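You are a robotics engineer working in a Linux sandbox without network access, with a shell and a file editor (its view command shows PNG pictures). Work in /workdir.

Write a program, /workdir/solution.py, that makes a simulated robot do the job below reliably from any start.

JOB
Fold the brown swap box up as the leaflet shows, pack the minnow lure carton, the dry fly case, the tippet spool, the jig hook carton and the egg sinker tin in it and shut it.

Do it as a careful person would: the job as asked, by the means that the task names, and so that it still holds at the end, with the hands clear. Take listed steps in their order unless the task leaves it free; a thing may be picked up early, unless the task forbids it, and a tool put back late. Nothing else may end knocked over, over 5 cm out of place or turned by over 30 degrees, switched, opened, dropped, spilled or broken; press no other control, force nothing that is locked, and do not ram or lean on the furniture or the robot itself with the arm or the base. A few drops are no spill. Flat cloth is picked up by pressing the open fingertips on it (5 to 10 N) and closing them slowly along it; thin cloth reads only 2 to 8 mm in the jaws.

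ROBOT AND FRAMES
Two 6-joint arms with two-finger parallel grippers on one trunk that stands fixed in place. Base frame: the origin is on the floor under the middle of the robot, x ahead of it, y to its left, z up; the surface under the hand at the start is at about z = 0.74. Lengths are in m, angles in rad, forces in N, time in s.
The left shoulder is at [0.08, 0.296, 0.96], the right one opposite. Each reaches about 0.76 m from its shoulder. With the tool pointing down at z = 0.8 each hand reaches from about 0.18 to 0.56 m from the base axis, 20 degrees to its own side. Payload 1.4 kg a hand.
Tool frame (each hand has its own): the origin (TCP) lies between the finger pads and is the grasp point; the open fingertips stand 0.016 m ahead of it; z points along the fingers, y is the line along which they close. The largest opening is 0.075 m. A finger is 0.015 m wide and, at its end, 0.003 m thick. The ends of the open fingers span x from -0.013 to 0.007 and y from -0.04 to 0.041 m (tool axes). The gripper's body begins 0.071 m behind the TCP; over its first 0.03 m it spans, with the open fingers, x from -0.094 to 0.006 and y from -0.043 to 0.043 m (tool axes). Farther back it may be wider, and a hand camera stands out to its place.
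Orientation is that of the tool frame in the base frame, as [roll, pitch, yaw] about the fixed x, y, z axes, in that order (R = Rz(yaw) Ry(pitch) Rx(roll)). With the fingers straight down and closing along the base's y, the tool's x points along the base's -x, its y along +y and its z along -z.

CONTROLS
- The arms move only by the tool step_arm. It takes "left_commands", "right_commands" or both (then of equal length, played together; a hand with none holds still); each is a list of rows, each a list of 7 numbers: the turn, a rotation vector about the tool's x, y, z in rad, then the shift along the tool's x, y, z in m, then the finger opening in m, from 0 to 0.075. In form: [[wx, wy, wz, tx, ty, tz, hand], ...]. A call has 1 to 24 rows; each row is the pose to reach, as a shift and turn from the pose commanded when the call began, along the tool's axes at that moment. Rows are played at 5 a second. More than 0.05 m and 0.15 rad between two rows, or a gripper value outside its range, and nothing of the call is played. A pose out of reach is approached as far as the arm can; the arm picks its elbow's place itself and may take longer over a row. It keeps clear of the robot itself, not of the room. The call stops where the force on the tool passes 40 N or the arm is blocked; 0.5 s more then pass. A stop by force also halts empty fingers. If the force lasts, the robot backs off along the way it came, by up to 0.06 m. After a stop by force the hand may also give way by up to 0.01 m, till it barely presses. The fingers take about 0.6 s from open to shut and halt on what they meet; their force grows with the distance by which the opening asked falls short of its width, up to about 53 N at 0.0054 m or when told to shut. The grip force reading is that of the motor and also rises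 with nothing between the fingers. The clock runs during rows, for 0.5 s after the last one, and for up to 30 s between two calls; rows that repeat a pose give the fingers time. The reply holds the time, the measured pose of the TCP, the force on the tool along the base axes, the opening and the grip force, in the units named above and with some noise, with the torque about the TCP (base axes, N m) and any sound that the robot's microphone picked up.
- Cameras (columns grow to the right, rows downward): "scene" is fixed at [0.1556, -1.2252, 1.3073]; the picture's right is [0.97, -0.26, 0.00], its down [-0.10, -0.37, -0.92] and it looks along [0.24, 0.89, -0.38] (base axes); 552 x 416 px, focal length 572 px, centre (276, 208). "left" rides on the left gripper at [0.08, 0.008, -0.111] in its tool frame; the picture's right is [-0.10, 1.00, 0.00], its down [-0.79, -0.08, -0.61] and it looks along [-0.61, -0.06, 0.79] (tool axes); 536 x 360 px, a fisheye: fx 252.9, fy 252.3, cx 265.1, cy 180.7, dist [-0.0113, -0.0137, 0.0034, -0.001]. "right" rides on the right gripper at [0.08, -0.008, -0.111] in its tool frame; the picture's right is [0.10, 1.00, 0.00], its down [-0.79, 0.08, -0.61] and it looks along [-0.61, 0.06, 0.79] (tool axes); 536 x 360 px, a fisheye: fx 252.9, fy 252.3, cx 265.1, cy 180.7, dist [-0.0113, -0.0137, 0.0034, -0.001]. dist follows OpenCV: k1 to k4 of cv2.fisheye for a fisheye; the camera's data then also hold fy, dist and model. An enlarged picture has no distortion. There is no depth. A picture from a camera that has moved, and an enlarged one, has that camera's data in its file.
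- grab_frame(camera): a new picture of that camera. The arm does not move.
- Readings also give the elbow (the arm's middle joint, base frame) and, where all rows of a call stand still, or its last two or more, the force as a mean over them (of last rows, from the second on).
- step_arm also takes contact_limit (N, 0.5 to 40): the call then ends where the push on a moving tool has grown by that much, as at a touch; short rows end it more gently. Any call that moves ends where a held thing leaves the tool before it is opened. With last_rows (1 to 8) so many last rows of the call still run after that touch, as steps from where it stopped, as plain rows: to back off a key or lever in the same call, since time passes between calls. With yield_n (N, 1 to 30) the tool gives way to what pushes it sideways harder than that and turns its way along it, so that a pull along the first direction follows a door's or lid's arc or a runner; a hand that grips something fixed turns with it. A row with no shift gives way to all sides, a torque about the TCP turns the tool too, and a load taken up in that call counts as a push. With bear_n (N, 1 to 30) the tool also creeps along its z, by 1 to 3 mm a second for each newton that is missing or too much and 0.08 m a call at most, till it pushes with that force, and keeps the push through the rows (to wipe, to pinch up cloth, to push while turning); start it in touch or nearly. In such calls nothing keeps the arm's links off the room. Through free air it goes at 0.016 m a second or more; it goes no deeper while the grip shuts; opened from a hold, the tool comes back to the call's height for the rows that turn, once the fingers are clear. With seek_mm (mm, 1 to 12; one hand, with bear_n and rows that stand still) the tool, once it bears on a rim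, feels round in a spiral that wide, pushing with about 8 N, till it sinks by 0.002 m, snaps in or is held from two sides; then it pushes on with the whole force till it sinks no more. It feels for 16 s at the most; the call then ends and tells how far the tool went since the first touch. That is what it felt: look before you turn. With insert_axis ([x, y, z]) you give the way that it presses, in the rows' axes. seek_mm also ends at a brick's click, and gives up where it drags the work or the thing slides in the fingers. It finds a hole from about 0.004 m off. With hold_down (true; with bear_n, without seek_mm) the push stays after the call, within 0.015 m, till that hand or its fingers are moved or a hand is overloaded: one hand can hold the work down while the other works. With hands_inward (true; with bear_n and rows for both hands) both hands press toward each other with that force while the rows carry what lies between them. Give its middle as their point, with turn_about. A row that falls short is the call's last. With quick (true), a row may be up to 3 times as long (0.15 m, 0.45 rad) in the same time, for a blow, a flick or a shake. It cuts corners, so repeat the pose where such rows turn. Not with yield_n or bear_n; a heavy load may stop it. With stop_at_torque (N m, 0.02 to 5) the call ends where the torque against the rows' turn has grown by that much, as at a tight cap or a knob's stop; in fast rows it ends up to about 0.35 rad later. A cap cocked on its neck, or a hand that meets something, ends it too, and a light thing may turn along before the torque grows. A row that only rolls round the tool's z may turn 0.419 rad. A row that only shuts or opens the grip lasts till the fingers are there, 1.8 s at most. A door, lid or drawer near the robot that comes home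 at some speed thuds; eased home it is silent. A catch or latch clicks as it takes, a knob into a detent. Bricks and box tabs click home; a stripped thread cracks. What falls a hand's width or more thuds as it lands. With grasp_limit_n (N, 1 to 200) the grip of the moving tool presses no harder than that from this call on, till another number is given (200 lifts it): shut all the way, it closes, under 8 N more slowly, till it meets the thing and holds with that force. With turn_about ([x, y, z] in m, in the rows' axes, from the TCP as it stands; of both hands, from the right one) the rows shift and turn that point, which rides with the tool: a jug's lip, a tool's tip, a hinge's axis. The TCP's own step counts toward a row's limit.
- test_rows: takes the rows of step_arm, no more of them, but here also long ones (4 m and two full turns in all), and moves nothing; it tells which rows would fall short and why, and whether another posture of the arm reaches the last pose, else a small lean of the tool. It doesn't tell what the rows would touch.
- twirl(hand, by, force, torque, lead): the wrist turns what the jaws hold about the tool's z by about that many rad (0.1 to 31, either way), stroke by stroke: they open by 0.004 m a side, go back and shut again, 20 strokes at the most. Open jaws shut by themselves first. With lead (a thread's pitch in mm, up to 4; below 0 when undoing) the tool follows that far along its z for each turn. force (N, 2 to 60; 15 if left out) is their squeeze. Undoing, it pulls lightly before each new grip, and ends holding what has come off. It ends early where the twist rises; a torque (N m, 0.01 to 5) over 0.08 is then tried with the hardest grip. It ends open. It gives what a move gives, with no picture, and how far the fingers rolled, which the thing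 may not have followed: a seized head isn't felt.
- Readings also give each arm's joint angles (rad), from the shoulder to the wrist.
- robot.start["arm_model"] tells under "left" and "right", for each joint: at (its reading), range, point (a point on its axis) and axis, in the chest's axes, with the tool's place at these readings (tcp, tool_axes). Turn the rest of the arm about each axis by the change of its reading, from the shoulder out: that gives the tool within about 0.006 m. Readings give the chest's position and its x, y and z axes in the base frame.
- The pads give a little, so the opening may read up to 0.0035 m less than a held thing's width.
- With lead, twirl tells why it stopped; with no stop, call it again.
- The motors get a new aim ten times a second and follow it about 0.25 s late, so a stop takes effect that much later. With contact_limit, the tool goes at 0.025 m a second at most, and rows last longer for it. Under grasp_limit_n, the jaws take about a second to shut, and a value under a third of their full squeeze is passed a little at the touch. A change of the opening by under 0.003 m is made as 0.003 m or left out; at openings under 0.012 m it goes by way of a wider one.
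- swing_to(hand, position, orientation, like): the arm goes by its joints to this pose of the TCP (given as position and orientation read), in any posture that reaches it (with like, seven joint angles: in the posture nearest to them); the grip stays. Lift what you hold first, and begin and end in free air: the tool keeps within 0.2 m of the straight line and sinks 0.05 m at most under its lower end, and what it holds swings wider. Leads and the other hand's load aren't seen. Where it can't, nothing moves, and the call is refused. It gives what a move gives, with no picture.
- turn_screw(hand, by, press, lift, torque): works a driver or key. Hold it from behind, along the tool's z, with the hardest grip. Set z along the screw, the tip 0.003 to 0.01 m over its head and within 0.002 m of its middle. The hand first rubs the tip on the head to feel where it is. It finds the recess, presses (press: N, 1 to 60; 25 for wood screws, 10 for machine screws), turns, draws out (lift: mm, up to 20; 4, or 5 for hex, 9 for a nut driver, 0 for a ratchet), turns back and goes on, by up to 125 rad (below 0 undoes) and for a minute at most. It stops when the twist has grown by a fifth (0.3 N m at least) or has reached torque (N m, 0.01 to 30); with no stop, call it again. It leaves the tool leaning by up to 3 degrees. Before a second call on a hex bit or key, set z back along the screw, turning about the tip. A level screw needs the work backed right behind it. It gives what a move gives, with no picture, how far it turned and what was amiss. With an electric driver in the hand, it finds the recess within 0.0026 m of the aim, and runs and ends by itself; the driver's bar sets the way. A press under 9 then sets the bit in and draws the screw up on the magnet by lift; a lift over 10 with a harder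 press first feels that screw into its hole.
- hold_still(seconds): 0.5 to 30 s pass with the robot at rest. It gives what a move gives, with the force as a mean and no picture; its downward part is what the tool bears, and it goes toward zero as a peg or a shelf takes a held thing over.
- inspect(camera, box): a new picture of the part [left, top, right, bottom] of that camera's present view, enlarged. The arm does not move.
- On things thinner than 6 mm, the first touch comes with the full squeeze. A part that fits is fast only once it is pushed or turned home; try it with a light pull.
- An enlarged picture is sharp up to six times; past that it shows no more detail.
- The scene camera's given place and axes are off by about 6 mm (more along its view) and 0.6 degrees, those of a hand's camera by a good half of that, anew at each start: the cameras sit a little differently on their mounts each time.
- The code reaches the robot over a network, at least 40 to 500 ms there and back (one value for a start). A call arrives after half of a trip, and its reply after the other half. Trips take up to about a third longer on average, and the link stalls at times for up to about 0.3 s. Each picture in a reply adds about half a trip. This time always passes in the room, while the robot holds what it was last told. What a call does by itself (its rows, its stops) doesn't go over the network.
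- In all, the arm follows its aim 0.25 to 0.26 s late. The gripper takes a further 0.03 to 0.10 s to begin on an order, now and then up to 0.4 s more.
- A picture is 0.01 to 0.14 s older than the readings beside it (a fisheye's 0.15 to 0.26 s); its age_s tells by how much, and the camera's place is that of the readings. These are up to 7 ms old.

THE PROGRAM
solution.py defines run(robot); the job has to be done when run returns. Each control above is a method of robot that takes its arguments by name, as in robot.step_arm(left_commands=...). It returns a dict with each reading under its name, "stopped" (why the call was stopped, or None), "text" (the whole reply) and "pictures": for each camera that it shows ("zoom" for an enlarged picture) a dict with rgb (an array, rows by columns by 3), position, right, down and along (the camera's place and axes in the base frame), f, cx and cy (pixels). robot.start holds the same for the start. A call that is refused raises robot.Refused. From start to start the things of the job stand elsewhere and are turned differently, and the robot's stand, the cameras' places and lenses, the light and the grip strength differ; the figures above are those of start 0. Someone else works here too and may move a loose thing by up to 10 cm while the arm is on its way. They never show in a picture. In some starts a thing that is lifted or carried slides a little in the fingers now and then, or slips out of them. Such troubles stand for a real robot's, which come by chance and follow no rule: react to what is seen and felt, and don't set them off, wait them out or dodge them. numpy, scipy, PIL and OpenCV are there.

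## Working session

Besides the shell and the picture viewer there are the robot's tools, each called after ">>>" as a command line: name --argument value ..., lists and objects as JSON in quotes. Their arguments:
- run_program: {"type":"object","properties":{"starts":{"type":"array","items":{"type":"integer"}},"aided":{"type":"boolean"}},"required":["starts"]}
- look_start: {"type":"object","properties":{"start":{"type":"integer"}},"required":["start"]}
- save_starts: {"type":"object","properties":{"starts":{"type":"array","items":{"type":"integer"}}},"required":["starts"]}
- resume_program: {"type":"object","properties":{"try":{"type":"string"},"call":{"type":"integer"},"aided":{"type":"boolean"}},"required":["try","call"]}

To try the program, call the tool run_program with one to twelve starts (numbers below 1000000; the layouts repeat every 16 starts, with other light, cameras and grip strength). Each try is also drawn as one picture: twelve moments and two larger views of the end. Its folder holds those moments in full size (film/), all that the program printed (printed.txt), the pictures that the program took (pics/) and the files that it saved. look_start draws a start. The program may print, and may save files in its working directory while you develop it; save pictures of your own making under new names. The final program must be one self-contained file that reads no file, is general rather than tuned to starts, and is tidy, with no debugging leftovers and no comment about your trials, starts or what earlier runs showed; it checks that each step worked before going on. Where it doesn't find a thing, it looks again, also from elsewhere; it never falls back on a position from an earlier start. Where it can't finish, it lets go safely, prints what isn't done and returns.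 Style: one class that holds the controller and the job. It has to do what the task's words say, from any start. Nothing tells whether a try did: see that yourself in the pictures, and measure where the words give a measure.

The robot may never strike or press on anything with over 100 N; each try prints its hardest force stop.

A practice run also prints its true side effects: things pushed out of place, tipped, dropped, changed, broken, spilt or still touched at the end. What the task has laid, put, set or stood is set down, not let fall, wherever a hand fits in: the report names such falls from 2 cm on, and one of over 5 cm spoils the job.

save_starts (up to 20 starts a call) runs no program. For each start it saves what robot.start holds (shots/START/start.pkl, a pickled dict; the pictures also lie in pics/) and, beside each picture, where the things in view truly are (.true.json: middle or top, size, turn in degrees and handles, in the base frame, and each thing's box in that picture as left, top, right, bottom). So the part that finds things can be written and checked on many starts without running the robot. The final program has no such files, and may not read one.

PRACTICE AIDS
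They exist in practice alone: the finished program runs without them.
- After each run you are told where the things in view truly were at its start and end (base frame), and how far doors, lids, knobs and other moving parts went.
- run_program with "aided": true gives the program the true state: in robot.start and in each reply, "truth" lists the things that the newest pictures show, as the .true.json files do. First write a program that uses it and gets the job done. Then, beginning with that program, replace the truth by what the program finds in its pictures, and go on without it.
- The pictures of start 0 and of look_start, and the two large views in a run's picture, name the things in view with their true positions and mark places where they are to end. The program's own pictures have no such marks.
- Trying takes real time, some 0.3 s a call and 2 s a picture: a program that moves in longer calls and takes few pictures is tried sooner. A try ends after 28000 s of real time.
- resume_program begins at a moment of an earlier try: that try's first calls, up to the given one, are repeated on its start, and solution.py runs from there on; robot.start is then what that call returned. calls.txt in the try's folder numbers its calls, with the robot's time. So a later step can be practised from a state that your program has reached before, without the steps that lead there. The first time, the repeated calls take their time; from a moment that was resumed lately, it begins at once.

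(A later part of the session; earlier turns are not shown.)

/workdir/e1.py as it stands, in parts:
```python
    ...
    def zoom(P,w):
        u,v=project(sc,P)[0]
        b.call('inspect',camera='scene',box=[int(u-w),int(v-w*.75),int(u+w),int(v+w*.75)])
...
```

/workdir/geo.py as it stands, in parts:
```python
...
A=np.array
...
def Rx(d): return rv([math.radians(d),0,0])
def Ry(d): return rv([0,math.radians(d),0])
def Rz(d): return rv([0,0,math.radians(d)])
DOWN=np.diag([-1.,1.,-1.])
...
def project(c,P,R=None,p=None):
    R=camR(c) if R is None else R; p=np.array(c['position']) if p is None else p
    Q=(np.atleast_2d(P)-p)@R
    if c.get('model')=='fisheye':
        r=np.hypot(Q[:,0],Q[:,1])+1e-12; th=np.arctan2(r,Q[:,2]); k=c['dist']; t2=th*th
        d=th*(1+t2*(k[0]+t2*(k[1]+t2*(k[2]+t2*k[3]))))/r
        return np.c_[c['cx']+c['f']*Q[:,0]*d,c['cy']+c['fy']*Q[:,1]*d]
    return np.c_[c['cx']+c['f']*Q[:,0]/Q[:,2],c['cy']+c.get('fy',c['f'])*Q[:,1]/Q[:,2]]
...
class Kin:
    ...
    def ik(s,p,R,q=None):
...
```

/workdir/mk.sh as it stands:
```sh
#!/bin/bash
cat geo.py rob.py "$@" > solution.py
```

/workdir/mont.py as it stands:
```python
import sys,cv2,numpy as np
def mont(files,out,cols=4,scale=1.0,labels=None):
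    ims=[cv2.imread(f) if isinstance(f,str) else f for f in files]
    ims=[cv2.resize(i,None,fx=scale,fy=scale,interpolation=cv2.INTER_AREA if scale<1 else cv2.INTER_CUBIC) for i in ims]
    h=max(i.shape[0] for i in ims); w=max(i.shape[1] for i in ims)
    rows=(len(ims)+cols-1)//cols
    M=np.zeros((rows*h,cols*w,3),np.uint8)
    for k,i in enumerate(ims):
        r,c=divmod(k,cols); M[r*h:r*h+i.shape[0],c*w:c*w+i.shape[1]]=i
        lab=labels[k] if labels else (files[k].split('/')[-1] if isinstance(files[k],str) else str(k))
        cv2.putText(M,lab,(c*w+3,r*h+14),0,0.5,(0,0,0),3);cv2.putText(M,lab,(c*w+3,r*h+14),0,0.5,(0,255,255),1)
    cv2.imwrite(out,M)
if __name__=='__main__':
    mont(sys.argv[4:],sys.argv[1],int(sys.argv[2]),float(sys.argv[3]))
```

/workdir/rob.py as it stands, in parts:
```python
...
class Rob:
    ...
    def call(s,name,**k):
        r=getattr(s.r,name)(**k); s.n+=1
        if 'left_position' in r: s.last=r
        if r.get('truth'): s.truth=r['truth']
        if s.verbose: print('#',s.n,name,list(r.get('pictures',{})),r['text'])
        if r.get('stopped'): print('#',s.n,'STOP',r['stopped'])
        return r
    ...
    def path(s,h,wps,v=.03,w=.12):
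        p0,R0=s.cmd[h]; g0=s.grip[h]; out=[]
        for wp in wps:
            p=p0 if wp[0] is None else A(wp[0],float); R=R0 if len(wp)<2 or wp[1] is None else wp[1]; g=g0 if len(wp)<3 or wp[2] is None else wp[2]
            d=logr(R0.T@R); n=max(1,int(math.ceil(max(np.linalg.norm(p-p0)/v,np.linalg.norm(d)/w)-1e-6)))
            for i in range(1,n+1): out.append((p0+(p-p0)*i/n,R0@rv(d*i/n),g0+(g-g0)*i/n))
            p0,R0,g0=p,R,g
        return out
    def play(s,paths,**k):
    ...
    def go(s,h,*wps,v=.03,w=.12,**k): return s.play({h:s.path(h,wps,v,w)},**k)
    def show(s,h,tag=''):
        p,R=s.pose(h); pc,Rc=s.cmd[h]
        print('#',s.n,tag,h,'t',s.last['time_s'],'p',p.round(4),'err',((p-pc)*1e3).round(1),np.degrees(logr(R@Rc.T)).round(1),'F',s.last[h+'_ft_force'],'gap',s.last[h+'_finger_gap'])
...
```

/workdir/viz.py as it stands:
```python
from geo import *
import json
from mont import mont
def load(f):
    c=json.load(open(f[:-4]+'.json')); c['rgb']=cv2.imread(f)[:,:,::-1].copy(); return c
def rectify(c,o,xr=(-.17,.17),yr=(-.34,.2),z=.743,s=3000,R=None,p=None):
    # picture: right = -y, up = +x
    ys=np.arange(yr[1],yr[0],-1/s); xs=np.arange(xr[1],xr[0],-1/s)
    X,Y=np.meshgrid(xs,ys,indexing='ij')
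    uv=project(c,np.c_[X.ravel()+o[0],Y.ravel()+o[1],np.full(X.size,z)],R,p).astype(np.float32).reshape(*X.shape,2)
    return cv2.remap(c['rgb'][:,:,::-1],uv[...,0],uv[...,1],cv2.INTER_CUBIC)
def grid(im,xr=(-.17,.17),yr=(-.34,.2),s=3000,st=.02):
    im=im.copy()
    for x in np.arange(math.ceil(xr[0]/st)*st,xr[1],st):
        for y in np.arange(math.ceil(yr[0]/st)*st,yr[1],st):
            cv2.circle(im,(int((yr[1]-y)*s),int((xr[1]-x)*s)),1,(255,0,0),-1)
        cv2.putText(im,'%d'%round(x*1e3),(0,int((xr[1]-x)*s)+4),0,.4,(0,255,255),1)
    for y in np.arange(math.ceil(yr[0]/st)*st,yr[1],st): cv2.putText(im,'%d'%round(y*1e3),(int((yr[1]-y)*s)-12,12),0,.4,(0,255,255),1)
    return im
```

View /workdir/v/a.png

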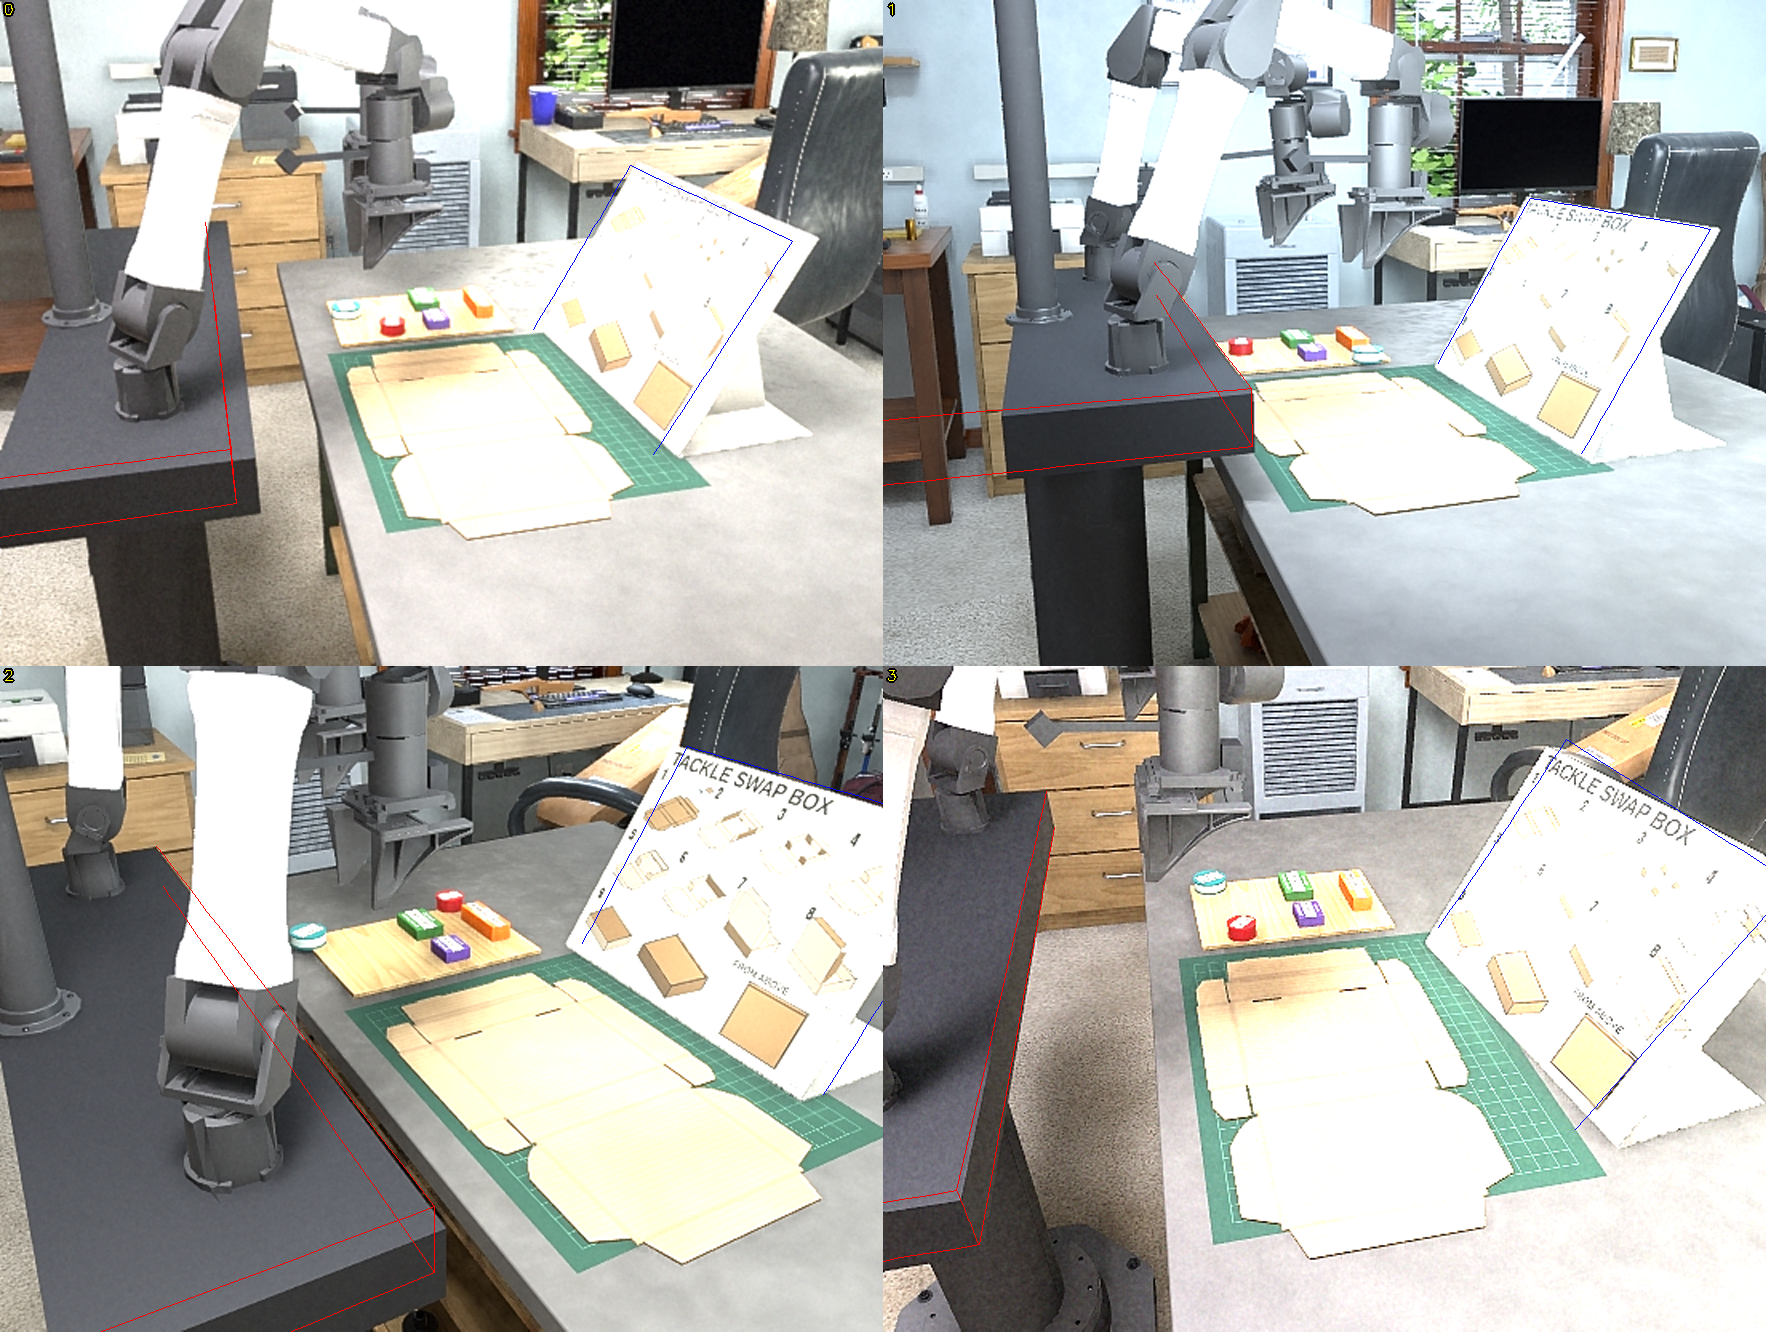

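>>> run_program --starts '[15]' --aided true

```text
start 15: the program ran to its end; ended at 24 s after 25 calls; force stops 0; side effects: swap box is still touched; picture: runs/006_start15/film.png
truly, at the start (base frame, m): brown swap box middle [0.4, -0.09, 0.741], turned -180.0 degrees; minnow lure carton middle [0.505, 0.23, 0.76], turned -90.0 degrees; brown swap box inside top [0.4, -0.092, 0.743], turned -180.0 degrees; dry fly case middle [0.42, 0.27, 0.757], turned -90.0 degrees; tippet spool middle [0.49, 0.136, 0.757], turned 102.0 degrees; jig hook carton middle [0.42, 0.178, 0.757], turned -90.0 degrees; egg sinker tin middle [0.339, 0.27, 0.758], turned 23.0 degrees; brown swap box right side middle [0.277, -0.09, 0.741], turned to 0.0 degrees (shut 90.0, open 0.0); brown swap box right front ear middle [0.277, 0.015, 0.741], turned to -0.0 degrees (shut 90.0, open 0.0); brown swap box front wall middle [0.4, 0.013, 0.741], turned to -0.0 degrees (shut 90.0, open 0.0); brown swap box right back ear middle [0.277, -0.193, 0.741], turned to 0.0 degrees (shut 90.0, open 0.0); brown swap box wall top middle [0.4, 0.038, 0.741], turned to -0.0 degrees (shut 90.0, open 0.0); brown swap box inner wall middle [0.4, 0.062, 0.741], turned to 0.0 degrees (shut 90.0, open 0.0); brown swap box back wall middle [0.4, -0.194, 0.741], turned to -0.0 degrees (shut 90.0, open 0.0); swap goods board middle [0.4, 0.23, 0.744], turned -90.0 degrees; brown swap box right lid wing middle [0.287, -0.294, 0.741], turned to 0.0 degrees (shut 90.0, open 0.0)
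truly, at the end (base frame, m): brown swap box middle [0.401, -0.091, 0.742], turned 180.0 degrees; minnow lure carton middle [0.505, 0.23, 0.76], turned -90.0 degrees; brown swap box inside top [0.401, -0.093, 0.743], turned 180.0 degrees; dry fly case middle [0.42, 0.27, 0.757], turned -90.0 degrees; tippet spool middle [0.49, 0.136, 0.757], turned 102.0 degrees; jig hook carton middle [0.42, 0.178, 0.757], turned -90.0 degrees; egg sinker tin middle [0.339, 0.27, 0.758], turned 23.0 degrees; brown swap box front wall middle [0.401, 0.012, 0.742], turned to 0.0 degrees (shut 90.0, open 0.0); brown swap box wall top middle [0.401, 0.037, 0.742], turned to -0.0 degrees (shut 90.0, open 0.0); brown swap box left side middle [0.524, -0.091, 0.742], turned to 0.0 degrees (shut 90.0, open 0.0); brown swap box left front ear middle [0.524, 0.014, 0.742], turned to 0.0 degrees (shut 90.0, open 0.0); brown swap box right side middle [0.277, -0.091, 0.742], turned to 0.0 degrees (shut 90.0, open 0.0); brown swap box inner wall middle [0.401, 0.062, 0.742], turned to -0.0 degrees (shut 90.0, open 0.0); brown swap box right back ear middle [0.278, -0.193, 0.742], turned to 0.0 degrees (shut 90.0, open 0.0); brown swap box back wall middle [0.4, -0.194, 0.741], turned to -0.0 degrees (shut 90.0, open 0.0); brown swap box right front ear middle [0.278, 0.015, 0.742], turned to 0.0 degrees (shut 90.0, open 0.0)
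truly, parts that move: brown swap box right side turns from 90 (shut) to 0 (open) degrees: 0 at the start, 0 to 0 on the way, 0 at the end; brown swap box right front ear turns from 90 (shut) to 0 (open) degrees: -0 at the start, -0 to -0 on the way, 0 at the end; brown swap box front wall turns from 90 (shut) to 0 (open) degrees: -0 at the start, -0 to -0 on the way, 0 at the end; brown swap box right back ear turns from 90 (shut) to 0 (open) degrees: 0 at the start, 0 to 0 on the way, 0 at the end; brown swap box wall top turns from 90 (shut) to 0 (open) degrees: -0 at the start, -0 to -0 on the way, -0 at the end; brown swap box inner wall turns from 90 (shut) to 0 (open) degrees: 0 at the start, 0 to 0 on the way, -0 at the end; brown swap box back wall turns from 90 (shut) to 0 (open) degrees: -0 at the start, -0 to -0 on the way, -0 at the end; brown swap box right lid wing turns from 90 (shut) to 0 (open) degrees: 0 at the start, 0 to 0 on the way, 0 at the end
gap 0.0
# 11  left t 12.9 p [ 0.4389 -0.0467  0.7618] err [  6.7  -6.4 -17.3] [-0.3 -0.4 -0. ] F [-5.3, 4.2, 3.0] gap 0.0
# 12  right t 13.9 p [ 0.2606 -0.1183  0.7804] err [-0.7  1.7  3.4] [ 0.9 -0.8 -0.1] F [-2.6, -1.8, 0.9] gap 0.0
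# 12  left t 13.9 p [ 0.4389 -0.0467  0.7618] err [  6.7  -6.4 -17.3] [-0.3 -0.4 -0. ] F [-4.1, 4.5, 1.9] gap 0.0
    {'right side': 0.0, 'front wall': 0.0, 'right back ear': 0.0, 'wall top': -0.0, 'left side': 0.0, 'left front ear': 0.0, 'inner wall': -0.0, 'right front ear': 0.0, 'back wall': -0.0} [([0.401, -0.091, 0.742], 180.0, 0)]
# 14 10 right t 15.4 p [ 0.2599 -0.1192  0.7832] err [-2.   0.8 -0.5] [ 0.2 -0.3 -0.1] F [-1.0, -0.3, -0.3] gap 0.0
    {'right side': 0.0, 'front wall': 0.0, 'right back ear': 0.0, 'wall top': -0.0, 'left side': 0.0, 'left front ear': 0.0, 'inner wall': -0.0, 'right front ear': 0.0, 'back wall': -0.0} [([0.401, -0.091, 0.742], 180.0, 0)]
# 16 20 right t 16.8 p [ 0.2603 -0.122   0.786 ] err [-3.3 -2.  -4.2] [-0.4  0.3 -0.1] F [-0.9, 0.6, -2.8] gap 0.0
    {'right side': 0.0, 'front wall': 0.0, 'right back ear': 0.0, 'wall top': -0.0, 'left side': 0.0, 'left front ear': 0.0, 'inner wall': -0.0, 'right front ear': 0.0, 'back wall': -0.0} [([0.401, -0.091, 0.742], 180.0, 0)]
# 18 30 right t 18.3 p [ 0.2629 -0.1219  0.7924] err [-3.6 -1.9 -3.9] [-0.4  0.3 -0.2] F [-0.9, 1.3, -4.1] gap 0.0
    {'right side': 0.0, 'front wall': 0.0, 'right back ear': 0.0, 'wall top': -0.0, 'left side': 0.0, 'left front ear': 0.0, 'inner wall': -0.0, 'right front ear': 0.0, 'back wall': -0.0} [([0.401, -0.091, 0.742], 180.0, 0)]
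# 20 45 right t 19.9 p [ 0.2699 -0.1215  0.8008] err [-2.7 -1.5 -3.4] [-0.4  0.3 -0.1] F [-0.9, 0.1, -2.8] gap 0.0
    {'right side': 0.0, 'front wall': 0.0, 'right back ear': 0.0, 'wall top': -0.0, 'left side': 0.0, 'left front ear': 0.0, 'inner wall': -0.0, 'right front ear': 0.0, 'back wall': -0.0} [([0.401, -0.091, 0.742], 180.0, 0)]
# 22 60 right t 21.6 p [ 0.2788 -0.1201  0.8073] err [-1.7 -0.1 -3. ] [-0.1  0.  -0.2] F [0.2, -0.5, -2.8] gap 0.0
    {'front wall': 0.0, 'right side': 0.0, 'wall top': -0.0, 'right back ear': 0.0, 'left side': 0.0, 'left front ear': 0.0, 'inner wall': -0.0, 'back wall': -0.0, 'right front ear': 0.0} [([0.401, -0.091, 0.742], 180.0, 0)]
    {'front wall': 0.0, 'wall top': -0.0, 'left side': 0.0, 'left front ear': 0.0, 'right side': 0.0, 'inner wall': -0.0, 'right back ear': 0.0, 'back wall': -0.0, 'right front ear': 0.0} [([0.401, -0.091, 0.742], 180.0, 0)]
```

```bash
cd /workdir; grep -v -E "elbow|chest|joint|torque|grip_force" runs/006_start15/printed.txt | head -42 | cut -c1-330
```

```text
# 3  left t 4.2 p [ 0.4329 -0.0413  0.7846] err [ 2.9 -1.3  9.6] [-0.5 -1.   0.2] F [0.7, -1.0, 1.7] gap 0.0
# 3  right t 4.2 p [ 0.2417 -0.1192  0.7784] err [1.7 0.8 3.4] [ 0.2 -0.4 -0.3] F [-0.3, 0.3, 1.6] gap 0.0
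# 4 step_arm [] time_s: 5.5
left_position: [0.4322, -0.0403, 0.7791]
left_orientation: [3.135, 0.271, 2.272]
left_ft_force: [-0.1, -0.9, -0.7]
left_finger_gap: 0.0
right_position: [0.2418, -0.1196, 0.7787]
right_orientation: [-3.135, 0.002, -1.576]
right_ft_force: [0.6, 0.5, -0.4]
right_finger_gap: 0.0
stopped in row 3 (left hand): the force on the tool changed by as much as was asked; the commanded pose now lies on the row's line, as far along as the tool got
# 4 STOP stopped in row 3 (left hand): the force on the tool changed by as much as was asked; the commanded pose now lies on the row's line, as far along as the tool got
# 4  left t 5.5 p [ 0.4322 -0.0403  0.7791] err [0. 0. 0.] [0. 0. 0.] F [-0.1, -0.9, -0.7] gap 0.0
# 5 step_arm [] time_s: 6.9
left_position: [0.4347, -0.0426, 0.77]
left_orientation: [3.135, 0.272, 2.272]
left_ft_force: [-7.3, 6.2, 0.9]
left_mean force: [-6.89, 6.38, 1.21]
left_still pressing with: 10
left_finger_gap: 0.0
right_position: [0.2418, -0.1195, 0.7787]
right_orientation: [-3.135, 0.002, -1.576]
right_ft_force: [-0.3, 0.4, -1.1]
right_mean force: [0.05, -0.07, 0.05]
right_finger_gap: 0.0
# 5  left t 6.9 p [ 0.4347 -0.0426  0.77  ] err [ 2.5 -2.3 -9.1] [-0. -0.  0.] F [-7.3, 6.2, 0.9] gap 0.0
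    {'right side': 0.0, 'front wall': -0.0, 'right back ear': 0.0, 'wall top': -0.0, 'left side': 0.0, 'left front ear': -0.0, 'inner wall': 0.0, 'right front ear': -0.0, 'back wall': -0.0} [([0.4, -0.09, 0.741], -180.0, 0)]
# 7 STOP stopped in row 3 (right hand): the force on the tool changed by as much as was asked; the commanded pose now lies on the row's line, as far along as the tool got
# 7  right t 8.3 p [ 0.2413 -0.12    0.777 ] err [0. 0. 0.] [0. 0. 0.] F [0.4, 0.6, -0.8] gap 0.0
# 8  right t 9.4 p [ 0.2414 -0.12    0.7769] err [ 0.1  0.  -0.1] [0. 0. 0.] F [-0.7, 0.2, -1.4] gap 0.0
# 9  right t 10.8 p [ 0.2473 -0.1188  0.7785] err [-2.   1.2  1.5] [ 0.5 -0.4 -0.1] F [-1.6, -2.4, 0.7] gap 0.0
# 9  left t 10.8 p [ 0.4389 -0.0467  0.7618] err [  6.7  -6.4 -17.3] [-0.3 -0.4 -0. ] F [-4.3, 4.7, 1.7] gap 0.0
# 10  right t 11.8 p [ 0.2528 -0.118   0.7799] err [-0.5  2.   2.9] [ 0.9 -0.7 -0.1] F [-4.0, -4.9, 1.3] gap 0.0
# 10  left t 11.8 p [ 0.4389 -0.0467  0.7618] err [  6.7  -6.4 -17.3] [-0.3 -0.4 -0. ] F [-5.1, 3.8, 2.3] gap 0.0
# 11  right t 12.9 p [ 0.2576 -0.1179  0.7801] err [0.3 2.1 3.1] [ 0.9 -0.8 -0.2] F [-3.2, -2.6, 0.7] gap 0.0
# 11  left t 12.9 p [ 0.4389 -0.0467  0.7618] err [  6.7  -6.4 -17.3] [-0.3 -0.4 -0. ] F [-5.3, 4.2, 3.0] gap 0.0
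# 12  right t 13.9 p [ 0.2606 -0.1183  0.7804] err [-0.7  1.7  3.4] [ 0.9 -0.8 -0.1] F [-2.6, -1.8, 0.9] gap 0.0
# 12  left t 13.9 p [ 0.4389 -0.0467  0.7618] err [  6.7  -6.4 -17.3] [-0.3 -0.4 -0. ] F [-4.1, 4.5, 1.9] gap 0.0
    {'right side': 0.0, 'front wall': 0.0, 'right back ear': 0.0, 'wall top': -0.0, 'left side': 0.0, 'left front ear': 0.0, 'inner wall': -0.0, 'right front ear': 0.0, 'back wall': -0.0} [([0.401, -0.091, 0.742], 180.0, 0)]
# 14 10 right t 15.4 p [ 0.2599 -0.1192  0.7832] err [-2.   0.8 -0.5] [ 0.2 -0.3 -0.1] F [-1.0, -0.3, -0.3] gap 0.0
    {'right side': 0.0, 'front wall': 0.0, 'right back ear': 0.0, 'wall top': -0.0, 'left side': 0.0, 'left front ear': 0.0, 'inner wall': -0.0, 'right front ear': 0.0, 'back wall': -0.0} [([0.401, -0.091, 0.742], 180.0, 0)]
```

```bash
cd /workdir; cat > e3.py <<'E'
import pickle
def run(robot):
    b=Rob(robot)
    c=A([t['centre'] for t in b.truth if t['name']=='brown swap box'][0]); c[2]=.74
    rng=np.random.default_rng(1); log=[]
    park={'left':A([.3,.35,.98]),'right':A([.3,-.42,.98])}
    b.play({h:b.path(h,[(park[h],DOWN)]) for h in H})
    for h in H:
        K=Kin(robot.start['arm_model'][h]); q=A(b.last[h+'_joint angles'])[[0,1,3,4,5,6]]; n=0
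        while n<24:
            tip=c+[rng.uniform(-.08,.13),rng.uniform(-.2 if h=='right' else -.05,.12),rng.uniform(.04,.16)]
            az=math.degrees(math.atan2(tip[1]-(.3 if h=='left' else -.3),tip[0]-.06))
            R=Rz(az)@Ry(-rng.uniform(-15,45))@Rx(rng.uniform(-35,35))@Rz(rng.uniform(-100,100))@DOWN
            p=tip-.016*R[:,2]
            P=b.path(h,[(p,R,rng.choice([0,.075]))]); qq=q; ok=True
            for pp,RR,g in P:
                qq,e=K.ik(pp,RR,qq)
                pts=pp+A([[x,y,z] for x in(-.094,.01) for y in(-.05,.05) for z in(-.07,-.22)]+[[.11,0,-.12]])@RR.T
                if e>1e-4 or (np.abs(qq-K.rng.T)<.08).any() or pts[:,0].min()<.2 or pts[:,2].min()<.79 or (pts[:,0]-c[0]-.17-.57*(pts[:,2]-.74)).max()>0: ok=False;break
            if not ok: continue
            q=qq; n+=1
            r=b.play({h:P+[P[-1]]}); b.show(h)
            if 'short' in r['text']: print(r['text'])
            g=b.call('grab_frame',camera=h)
            log.append(dict(h=h,cmd=b.cmd[h],r={k:v for k,v in r.items() if k!='pictures'},g=g,qc=q))
        b.go(h,(b.cmd[h][0]+[0,0,.05],),(park[h],DOWN))
    pickle.dump(dict(start=robot.start,log=log,c=c),open('log.pkl','wb'))
E
./mk.sh e3.py
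```

```text
(no output)
```

>>> run_program --starts '[15,4]' --aided true

```text
start 15: the program ran to its end; ended at 176 s after 100 calls; force stops 0; side effects: none; picture: runs/007_start15/film.png
truly, at the start (base frame, m): brown swap box middle [0.4, -0.09, 0.741], turned -180.0 degrees; minnow lure carton middle [0.505, 0.23, 0.76], turned -90.0 degrees; brown swap box inside top [0.4, -0.092, 0.743], turned -180.0 degrees; dry fly case middle [0.42, 0.27, 0.757], turned -90.0 degrees; tippet spool middle [0.49, 0.136, 0.757], turned 102.0 degrees; jig hook carton middle [0.42, 0.178, 0.757], turned -90.0 degrees; egg sinker tin middle [0.339, 0.27, 0.758], turned 23.0 degrees; brown swap box right side middle [0.277, -0.09, 0.741], turned to 0.0 degrees (shut 90.0, open 0.0); brown swap box right front ear middle [0.277, 0.015, 0.741], turned to -0.0 degrees (shut 90.0, open 0.0); brown swap box front wall middle [0.4, 0.013, 0.741], turned to -0.0 degrees (shut 90.0, open 0.0); brown swap box right back ear middle [0.277, -0.193, 0.741], turned to 0.0 degrees (shut 90.0, open 0.0); brown swap box wall top middle [0.4, 0.038, 0.741], turned to -0.0 degrees (shut 90.0, open 0.0); brown swap box inner wall middle [0.4, 0.062, 0.741], turned to 0.0 degrees (shut 90.0, open 0.0); brown swap box back wall middle [0.4, -0.194, 0.741], turned to -0.0 degrees (shut 90.0, open 0.0); swap goods board middle [0.4, 0.23, 0.744], turned -90.0 degrees; brown swap box right lid wing middle [0.287, -0.294, 0.741], turned to 0.0 degrees (shut 90.0, open 0.0)
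truly, at the end (base frame, m): brown swap box middle [0.4, -0.09, 0.741], turned -180.0 degrees; minnow lure carton middle [0.505, 0.23, 0.76], turned -90.0 degrees; brown swap box inside top [0.4, -0.092, 0.743], turned -180.0 degrees; dry fly case middle [0.42, 0.27, 0.757], turned -90.0 degrees; tippet spool middle [0.49, 0.136, 0.757], turned 102.0 degrees; jig hook carton middle [0.42, 0.178, 0.757], turned -90.0 degrees; egg sinker tin middle [0.339, 0.27, 0.758], turned 23.0 degrees; brown swap box lid flap middle [0.4, -0.385, 0.741], turned to 0.0 degrees (shut 90.0, open 0.0); brown swap box right lid wing middle [0.287, -0.294, 0.741], turned to 0.0 degrees (shut 90.0, open 0.0); swap goods board middle [0.4, 0.23, 0.744], turned -90.0 degrees; brown swap box lid middle [0.4, -0.292, 0.741], turned to 0.0 degrees (shut 90.0, open 0.0); brown swap box right back ear middle [0.277, -0.193, 0.741], turned to 0.0 degrees (shut 90.0, open 0.0); brown swap box back wall middle [0.4, -0.194, 0.741], turned to -0.0 degrees (shut 90.0, open 0.0); brown swap box left lid wing middle [0.513, -0.294, 0.741], turned to 0.0 degrees (shut 90.0, open 0.0); brown swap box inner wall middle [0.4, 0.062, 0.741], turned to 0.0 degrees (shut 90.0, open 0.0); brown swap box left back ear middle [0.523, -0.193, 0.741], turned to 0.0 degrees (shut 90.0, open 0.0)
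truly, parts that move: brown swap box right side turns from 90 (shut) to 0 (open) degrees: 0 at the start, 0 to 0 on the way, 0 at the end; brown swap box right front ear turns from 90 (shut) to 0 (open) degrees: -0 at the start, -0 to -0 on the way, -0 at the end; brown swap box front wall turns from 90 (shut) to 0 (open) degrees: -0 at the start, -0 to -0 on the way, -0 at the end; brown swap box right back ear turns from 90 (shut) to 0 (open) degrees: 0 at the start, 0 to 0 on the way, 0 at the end; brown swap box wall top turns from 90 (shut) to 0 (open) degrees: -0 at the start, -0 to -0 on the way, -0 at the end; brown swap box inner wall turns from 90 (shut) to 0 (open) degrees: 0 at the start, 0 to 0 on the way, 0 at the end; brown swap box back wall turns from 90 (shut) to 0 (open) degrees: -0 at the start, -0 to -0 on the way, -0 at the end; brown swap box right lid wing turns from 90 (shut) to 0 (open) degrees: 0 at the start, 0 to 0 on the way, 0 at the end
t t 94.7 p [ 0.3668 -0.2414  0.9003] err [-2.  -0.2 -4.7] [-0.4  1.1  0.4] F [5.8, 0.1, -0.2] gap 0.0749
# 57  right t 99.7 p [0.382  0.0028 0.8253] err [-0.  -4.8  1.7] [-0.6  0.3 -0.7] F [-3.3, -2.3, 0.5] gap 0.0
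# 59  right t 102.0 p [ 0.468  -0.0575  0.8967] err [-1.9  3.4  4.3] [ 1.3 -0.6  0.6] F [-8.6, -5.1, -2.5] gap 0.0749
# 61  right t 103.8 p [ 0.5056 -0.0039  0.8125] err [-2.4 -2.7  4.9] [ 0.3  0.4 -0.5] F [-6.2, -4.5, -0.1] gap 0.0749
# 63  right t 109.3 p [ 0.3302 -0.2327  0.883 ] err [ 3.1 -0.6 -2.3] [-0.4 -0.3  0.9] F [4.5, 1.2, -0.4] gap 0.0
# 65  right t 113.2 p [ 0.4717 -0.1749  0.8111] err [-2.1 -2.5  5.1] [-0.4 -0.2 -0.5] F [-1.7, -1.2, 0.9] gap 0.0
# 67  right t 115.8 p [ 0.4575 -0.1219  0.8953] err [-0.4 -2.7 -5.1] [-0.6  0.9 -0. ] F [7.8, 3.8, 0.0] gap 0.0
# 69  right t 117.9 p [ 0.421  -0.0157  0.817 ] err [ 3.8 -2.3  4.7] [ 0.4 -1.2 -0. ] F [-5.9, -2.8, 0.2] gap 0.0
# 71  right t 120.2 p [ 0.4278 -0.1589  0.8732] err [ 3.5  1.1 -5. ] [-0.3 -0.1 -0.5] F [4.3, 2.7, -0.3] gap 0.0749
# 73  right t 125.0 p [ 0.3416 -0.1965  0.8987] err [-0.8  0.8 -4.3] [-0.3  0.5  0.3] F [6.2, -3.0, -1.6] gap 0.0
# 75  right t 129.3 p [ 0.5144 -0.0081  0.8857] err [1.2 0.5 6. ] [ 1.  -0.5 -0.2] F [-6.7, -3.1, -0.8] gap 0.0749
# 77  right t 133.7 p [ 0.4891 -0.186   0.8745] err [-0.7  3.   3.3] [ 0.7 -0.5  0.6] F [-7.3, -3.1, -1.5] gap 0.0
# 79  right t 136.9 p [ 0.343 -0.272  0.804] err [4.9 0.2 1.2] [-0.7 -1.3 -0.4] F [-1.3, 0.3, 1.5] gap 0.0
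# 81  right t 140.8 p [ 0.4294 -0.1145  0.8591] err [-0.9  0.4  3.6] [ 0.7 -0.3 -0.7] F [-3.6, -4.2, -0.4] gap 0.0
# 83  right t 144.2 p [ 0.4012 -0.1337  0.9019] err [-1.6 -1.2 -5.1] [-0.9  0.8  0.5] F [6.0, 3.0, 1.2] gap 0.0749
# 85  right t 147.1 p [ 0.39   -0.1273  0.8306] err [-1.9 -0.  -4.8] [-0.8  1.2 -0.3] F [3.4, 1.1, -0.9] gap 0.0749
# 87  right t 150.6 p [ 0.5129 -0.0595  0.8924] err [-2.6 -3.2  0.7] [ 0.3  0.5 -0.4] F [-1.2, -1.9, 0.8] gap 0.0
# 90  right t 157.3 p [ 0.4229 -0.2367  0.8889] err [-0.8 -0.5 -5.2] [-0.5  1.   0.4] F [4.8, 0.6, 0.7] gap 0.0
# 92  right t 163.0 p [ 0.398  -0.1711  0.8214] err [-0.8 -0.5 -1.7] [ 0.1  0.8 -1. ] F [2.6, 0.5, 1.7] gap 0.0749
# 94  right t 166.6 p [ 0.3454 -0.1785  0.8013] err [-1.8  0.3 -3.1] [-0.5  0.9  0.2] F [3.4, 1.7, -1.2] gap 0.0
# 96  right t 169.7 p [ 0.5014 -0.0256  0.9089] err [-0.9 -4.2  6.3] [-0.3 -1.2 -0.2] F [-4.2, -2.8, -0.5] gap 0.0
# 98  right t 172.9 p [ 0.334  -0.1161  0.8916] err [-0.5 -0.1 -4. ] [-0.1  0.6  0.2] F [0.7, -0.8, -1.6] gap 0.0

start 4: the program ran to its end; ended at 164 s after 99 calls; force stops 0; side effects: none; picture: runs/007_start4/film.png
truly, at the start (base frame, m): brown swap box middle [0.4, -0.14, 0.741], turned -180.0 degrees; minnow lure carton middle [0.5, 0.17, 0.76], turned -94.0 degrees; brown swap box inside top [0.4, -0.142, 0.743], turned -180.0 degrees; dry fly case middle [0.418, 0.216, 0.757], turned -94.0 degrees; tippet spool middle [0.35, 0.228, 0.757], turned -174.0 degrees; jig hook carton middle [0.411, 0.124, 0.757], turned -94.0 degrees; egg sinker tin middle [0.244, 0.084, 0.755], turned -80.0 degrees; swap goods board middle [0.395, 0.177, 0.744], turned -94.0 degrees; brown swap box right side middle [0.277, -0.14, 0.741], turned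 to 0.0 degrees (shut 90.0, open 0.0); brown swap box right front ear middle [0.277, -0.035, 0.741], turned to -0.0 degrees (shut 90.0, open 0.0); brown swap box front wall middle [0.4, -0.037, 0.741], turned to -0.0 degrees (shut 90.0, open 0.0); brown swap box wall top middle [0.4, -0.012, 0.741], turned to -0.0 degrees (shut 90.0, open 0.0); brown swap box inner wall middle [0.4, 0.012, 0.741], turned to 0.0 degrees (shut 90.0, open 0.0); brown swap box right back ear middle [0.277, -0.243, 0.741], turned to 0.0 degrees (shut 90.0, open 0.0); brown swap box back wall middle [0.4, -0.244, 0.741], turned to -0.0 degrees (shut 90.0, open 0.0); brown swap box left side middle [0.523, -0.14, 0.741], turned to 0.0 degrees (shut 90.0, open 0.0)
truly, at the end (base frame, m): brown swap box middle [0.4, -0.14, 0.741], turned -180.0 degrees; minnow lure carton middle [0.5, 0.17, 0.76], turned -94.0 degrees; brown swap box inside top [0.4, -0.142, 0.743], turned -180.0 degrees; dry fly case middle [0.418, 0.216, 0.757], turned -94.0 degrees; tippet spool middle [0.35, 0.228, 0.757], turned -174.0 degrees; jig hook carton middle [0.411, 0.124, 0.757], turned -94.0 degrees; egg sinker tin middle [0.244, 0.084, 0.755], turned -80.0 degrees; brown swap box right lid wing middle [0.287, -0.344, 0.741], turned to 0.0 degrees (shut 90.0, open 0.0); brown swap box lid flap middle [0.4, -0.435, 0.741], turned to 0.0 degrees (shut 90.0, open 0.0); brown swap box lid middle [0.4, -0.342, 0.741], turned to 0.0 degrees (shut 90.0, open 0.0); brown swap box right back ear middle [0.277, -0.243, 0.741], turned to 0.0 degrees (shut 90.0, open 0.0); swap goods board middle [0.395, 0.177, 0.744], turned -94.0 degrees; brown swap box back wall middle [0.4, -0.244, 0.741], turned to -0.0 degrees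 (shut 90.0, open 0.0); brown swap box left lid wing middle [0.513, -0.344, 0.741], turned to 0.0 degrees (shut 90.0, open 0.0); brown swap box right side middle [0.277, -0.14, 0.741], turned to 0.0 degrees (shut 90.0, open 0.0); brown swap box left back ear middle [0.523, -0.243, 0.741], turned to 0.0 degrees (shut 90.0, open 0.0)
truly, parts that move: brown swap box right side turns from 90 (shut) to 0 (open) degrees: 0 at the start, 0 to 0 on the way, 0 at the end; brown swap box right front ear turns from 90 (shut) to 0 (open) degrees: -0 at the start, -0 to -0 on the way, -0 at the end; brown swap box front wall turns from 90 (shut) to 0 (open) degrees: -0 at the start, -0 to -0 on the way, -0 at the end; brown swap box wall top turns from 90 (shut) to 0 (open) degrees: -0 at the start, -0 to -0 on the way, -0 at the end; brown swap box inner wall turns from 90 (shut) to 0 (open) degrees: 0 at the start, 0 to 0 on the way, 0 at the end; brown swap box right back ear turns from 90 (shut) to 0 (open) degrees: 0 at the start, 0 to 0 on the way, 0 at the end; brown swap box back wall turns from 90 (shut) to 0 (open) degrees: -0 at the start, -0 to -0 on the way, -0 at the end; brown swap box left side turns from 90 (shut) to 0 (open) degrees: 0 at the start, 0 to 0 on the way, 0 at the end
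ight t 93.7 p [ 0.4533 -0.2275  0.8864] err [-0.3  0.  -6.8] [ 0.3  1.  -0.5] F [2.6, 0.1, -0.8] gap 0.075
# 57  right t 98.1 p [ 0.4358 -0.3091  0.8227] err [ 0.2  2.3 -3.1] [0.2 0.7 0.8] F [2.4, -0.3, -1.8] gap 0.0
# 59  right t 100.7 p [ 0.4173 -0.0938  0.8892] err [-1.6 -1.   2. ] [ 0.5 -0.3  0.4] F [-2.2, -2.6, -1.0] gap 0.0747
# 61  right t 103.1 p [ 0.4308 -0.1642  0.8228] err [-0.6 -0.   1.8] [-0.4 -0.4 -0.1] F [1.4, 1.0, -0.4] gap 0.0747
# 63  right t 106.6 p [ 0.4793 -0.3203  0.9037] err [-0.5  4.4 -6.4] [ 0.6  1.  -0.4] F [5.9, 1.1, 1.0] gap 0.0
# 65  right t 109.8 p [ 0.3583 -0.0195  0.9031] err [-1.   1.7  1.4] [0.6 0.1 0.7] F [-2.5, -4.1, -1.3] gap 0.0
# 67  right t 115.0 p [ 0.3665 -0.2703  0.905 ] err [-0.2  0.7 -1.6] [-0.8  0.6  0.5] F [3.8, 1.0, 0.1] gap 0.0
# 69  right t 119.0 p [ 0.4915 -0.2411  0.8347] err [-3.8 -2.   1.7] [ 0.3  0.4 -0.2] F [-5.0, -1.9, 0.3] gap 0.0
# 71  right t 122.0 p [ 0.4744 -0.2464  0.8461] err [-1.5 -0.1 -5.5] [-0.9  1.   0.5] F [2.5, 1.7, 0.0] gap 0.0
# 73  right t 126.1 p [ 0.4389 -0.0541  0.7954] err [ 2.  -2.4  2.3] [-0.3 -0.6 -1. ] F [-3.6, -1.4, 1.9] gap 0.0
# 75  right t 128.5 p [ 0.5195 -0.1145  0.8656] err [-0.2  0.7  4.6] [ 0.9 -0.4 -0.5] F [-3.3, -1.6, -0.8] gap 0.075
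# 77  right t 131.7 p [ 0.4596 -0.1794  0.8672] err [ 0.4  1.3 -5.1] [-0.3  1.2  0.6] F [3.5, 1.9, -1.0] gap 0.0
# 79  right t 134.2 p [ 0.3706 -0.3316  0.866 ] err [-1.5  0.3 -0.7] [-0.5 -0.  -0.1] F [-4.0, 3.2, -0.5] gap 0.075
# 81  right t 137.4 p [ 0.5013 -0.3292  0.8317] err [-1.1 -1.1  2.7] [ 0.3 -0.6  0.3] F [-4.4, -1.2, 0.6] gap 0.0
# 83  right t 141.6 p [ 0.4913 -0.2234  0.8238] err [ 2.8 -0.1  3.7] [ 0.7 -0.5 -0.3] F [0.5, -0.5, 2.1] gap 0.0
# 85  right t 145.2 p [ 0.3559 -0.1936  0.8468] err [ 0.2 -1.5 -2.4] [-0.9  0.5  0.2] F [2.7, 0.6, -0.7] gap 0.0
# 87  right t 147.2 p [ 0.4354 -0.2426  0.9138] err [-1.3  3.   1.8] [ 0.7 -0.3 -0.2] F [-5.2, 1.5, -0.9] gap 0.0747
# 89  right t 149.9 p [ 0.3887 -0.218   0.8329] err [-0.6 -1.2 -2.6] [-0.4  1.  -0.4] F [3.6, -0.1, -1.0] gap 0.0747
# 91  right t 154.3 p [ 0.4067 -0.0729  0.883 ] err [-1.4 -1.1  1.1] [ 0.6 -0.1  0.2] F [-3.4, -2.5, -0.6] gap 0.0
# 93  right t 156.3 p [ 0.359  -0.1643  0.8887] err [ 2.3  1.1 -2.3] [-0.6  0.2 -0.4] F [6.3, 2.7, 0.6] gap 0.075
# 95  right t 158.7 p [ 0.347  -0.3269  0.8042] err [1.6 3.4 2.7] [ 0.6 -0.6 -0.1] F [-3.8, 1.0, 0.9] gap 0.0
# 97  right t 161.2 p [ 0.3753 -0.186   0.889 ] err [-0.3  0.1  0.8] [ 0.7 -0.1  0.1] F [-1.0, -2.0, 0.3] gap 0.0
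```

```bash
cd /workdir; cat > t1.py <<'E'
from viz import *
import glob
from scipy.spatial import ConvexHull
fs=sorted(glob.glob('runs/003_start2/pics/*zoom.png'))
poses=[([.3209,-.3292,.8819],-12,.075),([.3197,-.3315,.8791],78,.075),([.3188,-.3314,.8786],78,0),([.3196,-.3292,.8803],-12,0)]
# view in tool-plane coordinates
ims=[]
for k,(p,yaw,g) in enumerate(poses):
  for j in (0,1):
    c=load(fs[2*k+j]); R=Rz(yaw)@DOWN
    s=2200 if j==0 else 4400
    w=.11 if j==0 else .055
    a=np.arange(-w,w,1/s)-(.02 if yaw<0 else 0); z=np.arange(.03-2.3*w,.03,1/s)
    U,Z=np.meshgrid(a,z)
    L=np.c_[-U.ravel()*-1,np.full(U.size,-g/2),Z.ravel()] if yaw<0 else np.c_[np.full(U.size,.006),U.ravel(),Z.ravel()]
    uv=project(c,L@R.T+p).astype(np.float32).reshape(*U.shape,2)
    im=cv2.convertScaleAbs(cv2.remap(c['rgb'][:,:,::-1],uv[...,0],uv[...,1],cv2.INTER_CUBIC),alpha=1.5)
    st=.02 if j==0 else .01
    for u in np.arange(-.2,.2,st):
        for zz in np.arange(-.24,.04,st): cv2.circle(im,(int((u-a[0])*s),int((zz-z[0])*s)),1,(0,0,255),-1)
        cv2.putText(im,'%d'%round(u*1e3),(int((u-a[0])*s)-10,im.shape[0]-3),0,.35,(255,0,0),1)
    for zz in np.arange(-.24,.04,st): cv2.putText(im,'%d'%round(zz*1e3),(0,int((zz-z[0])*s)+3),0,.35,(255,0,0),1)
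    ims.append(im)
mont(ims,'v/a.png',4)
E
python3 t1.py
```

```text
(no output)
```

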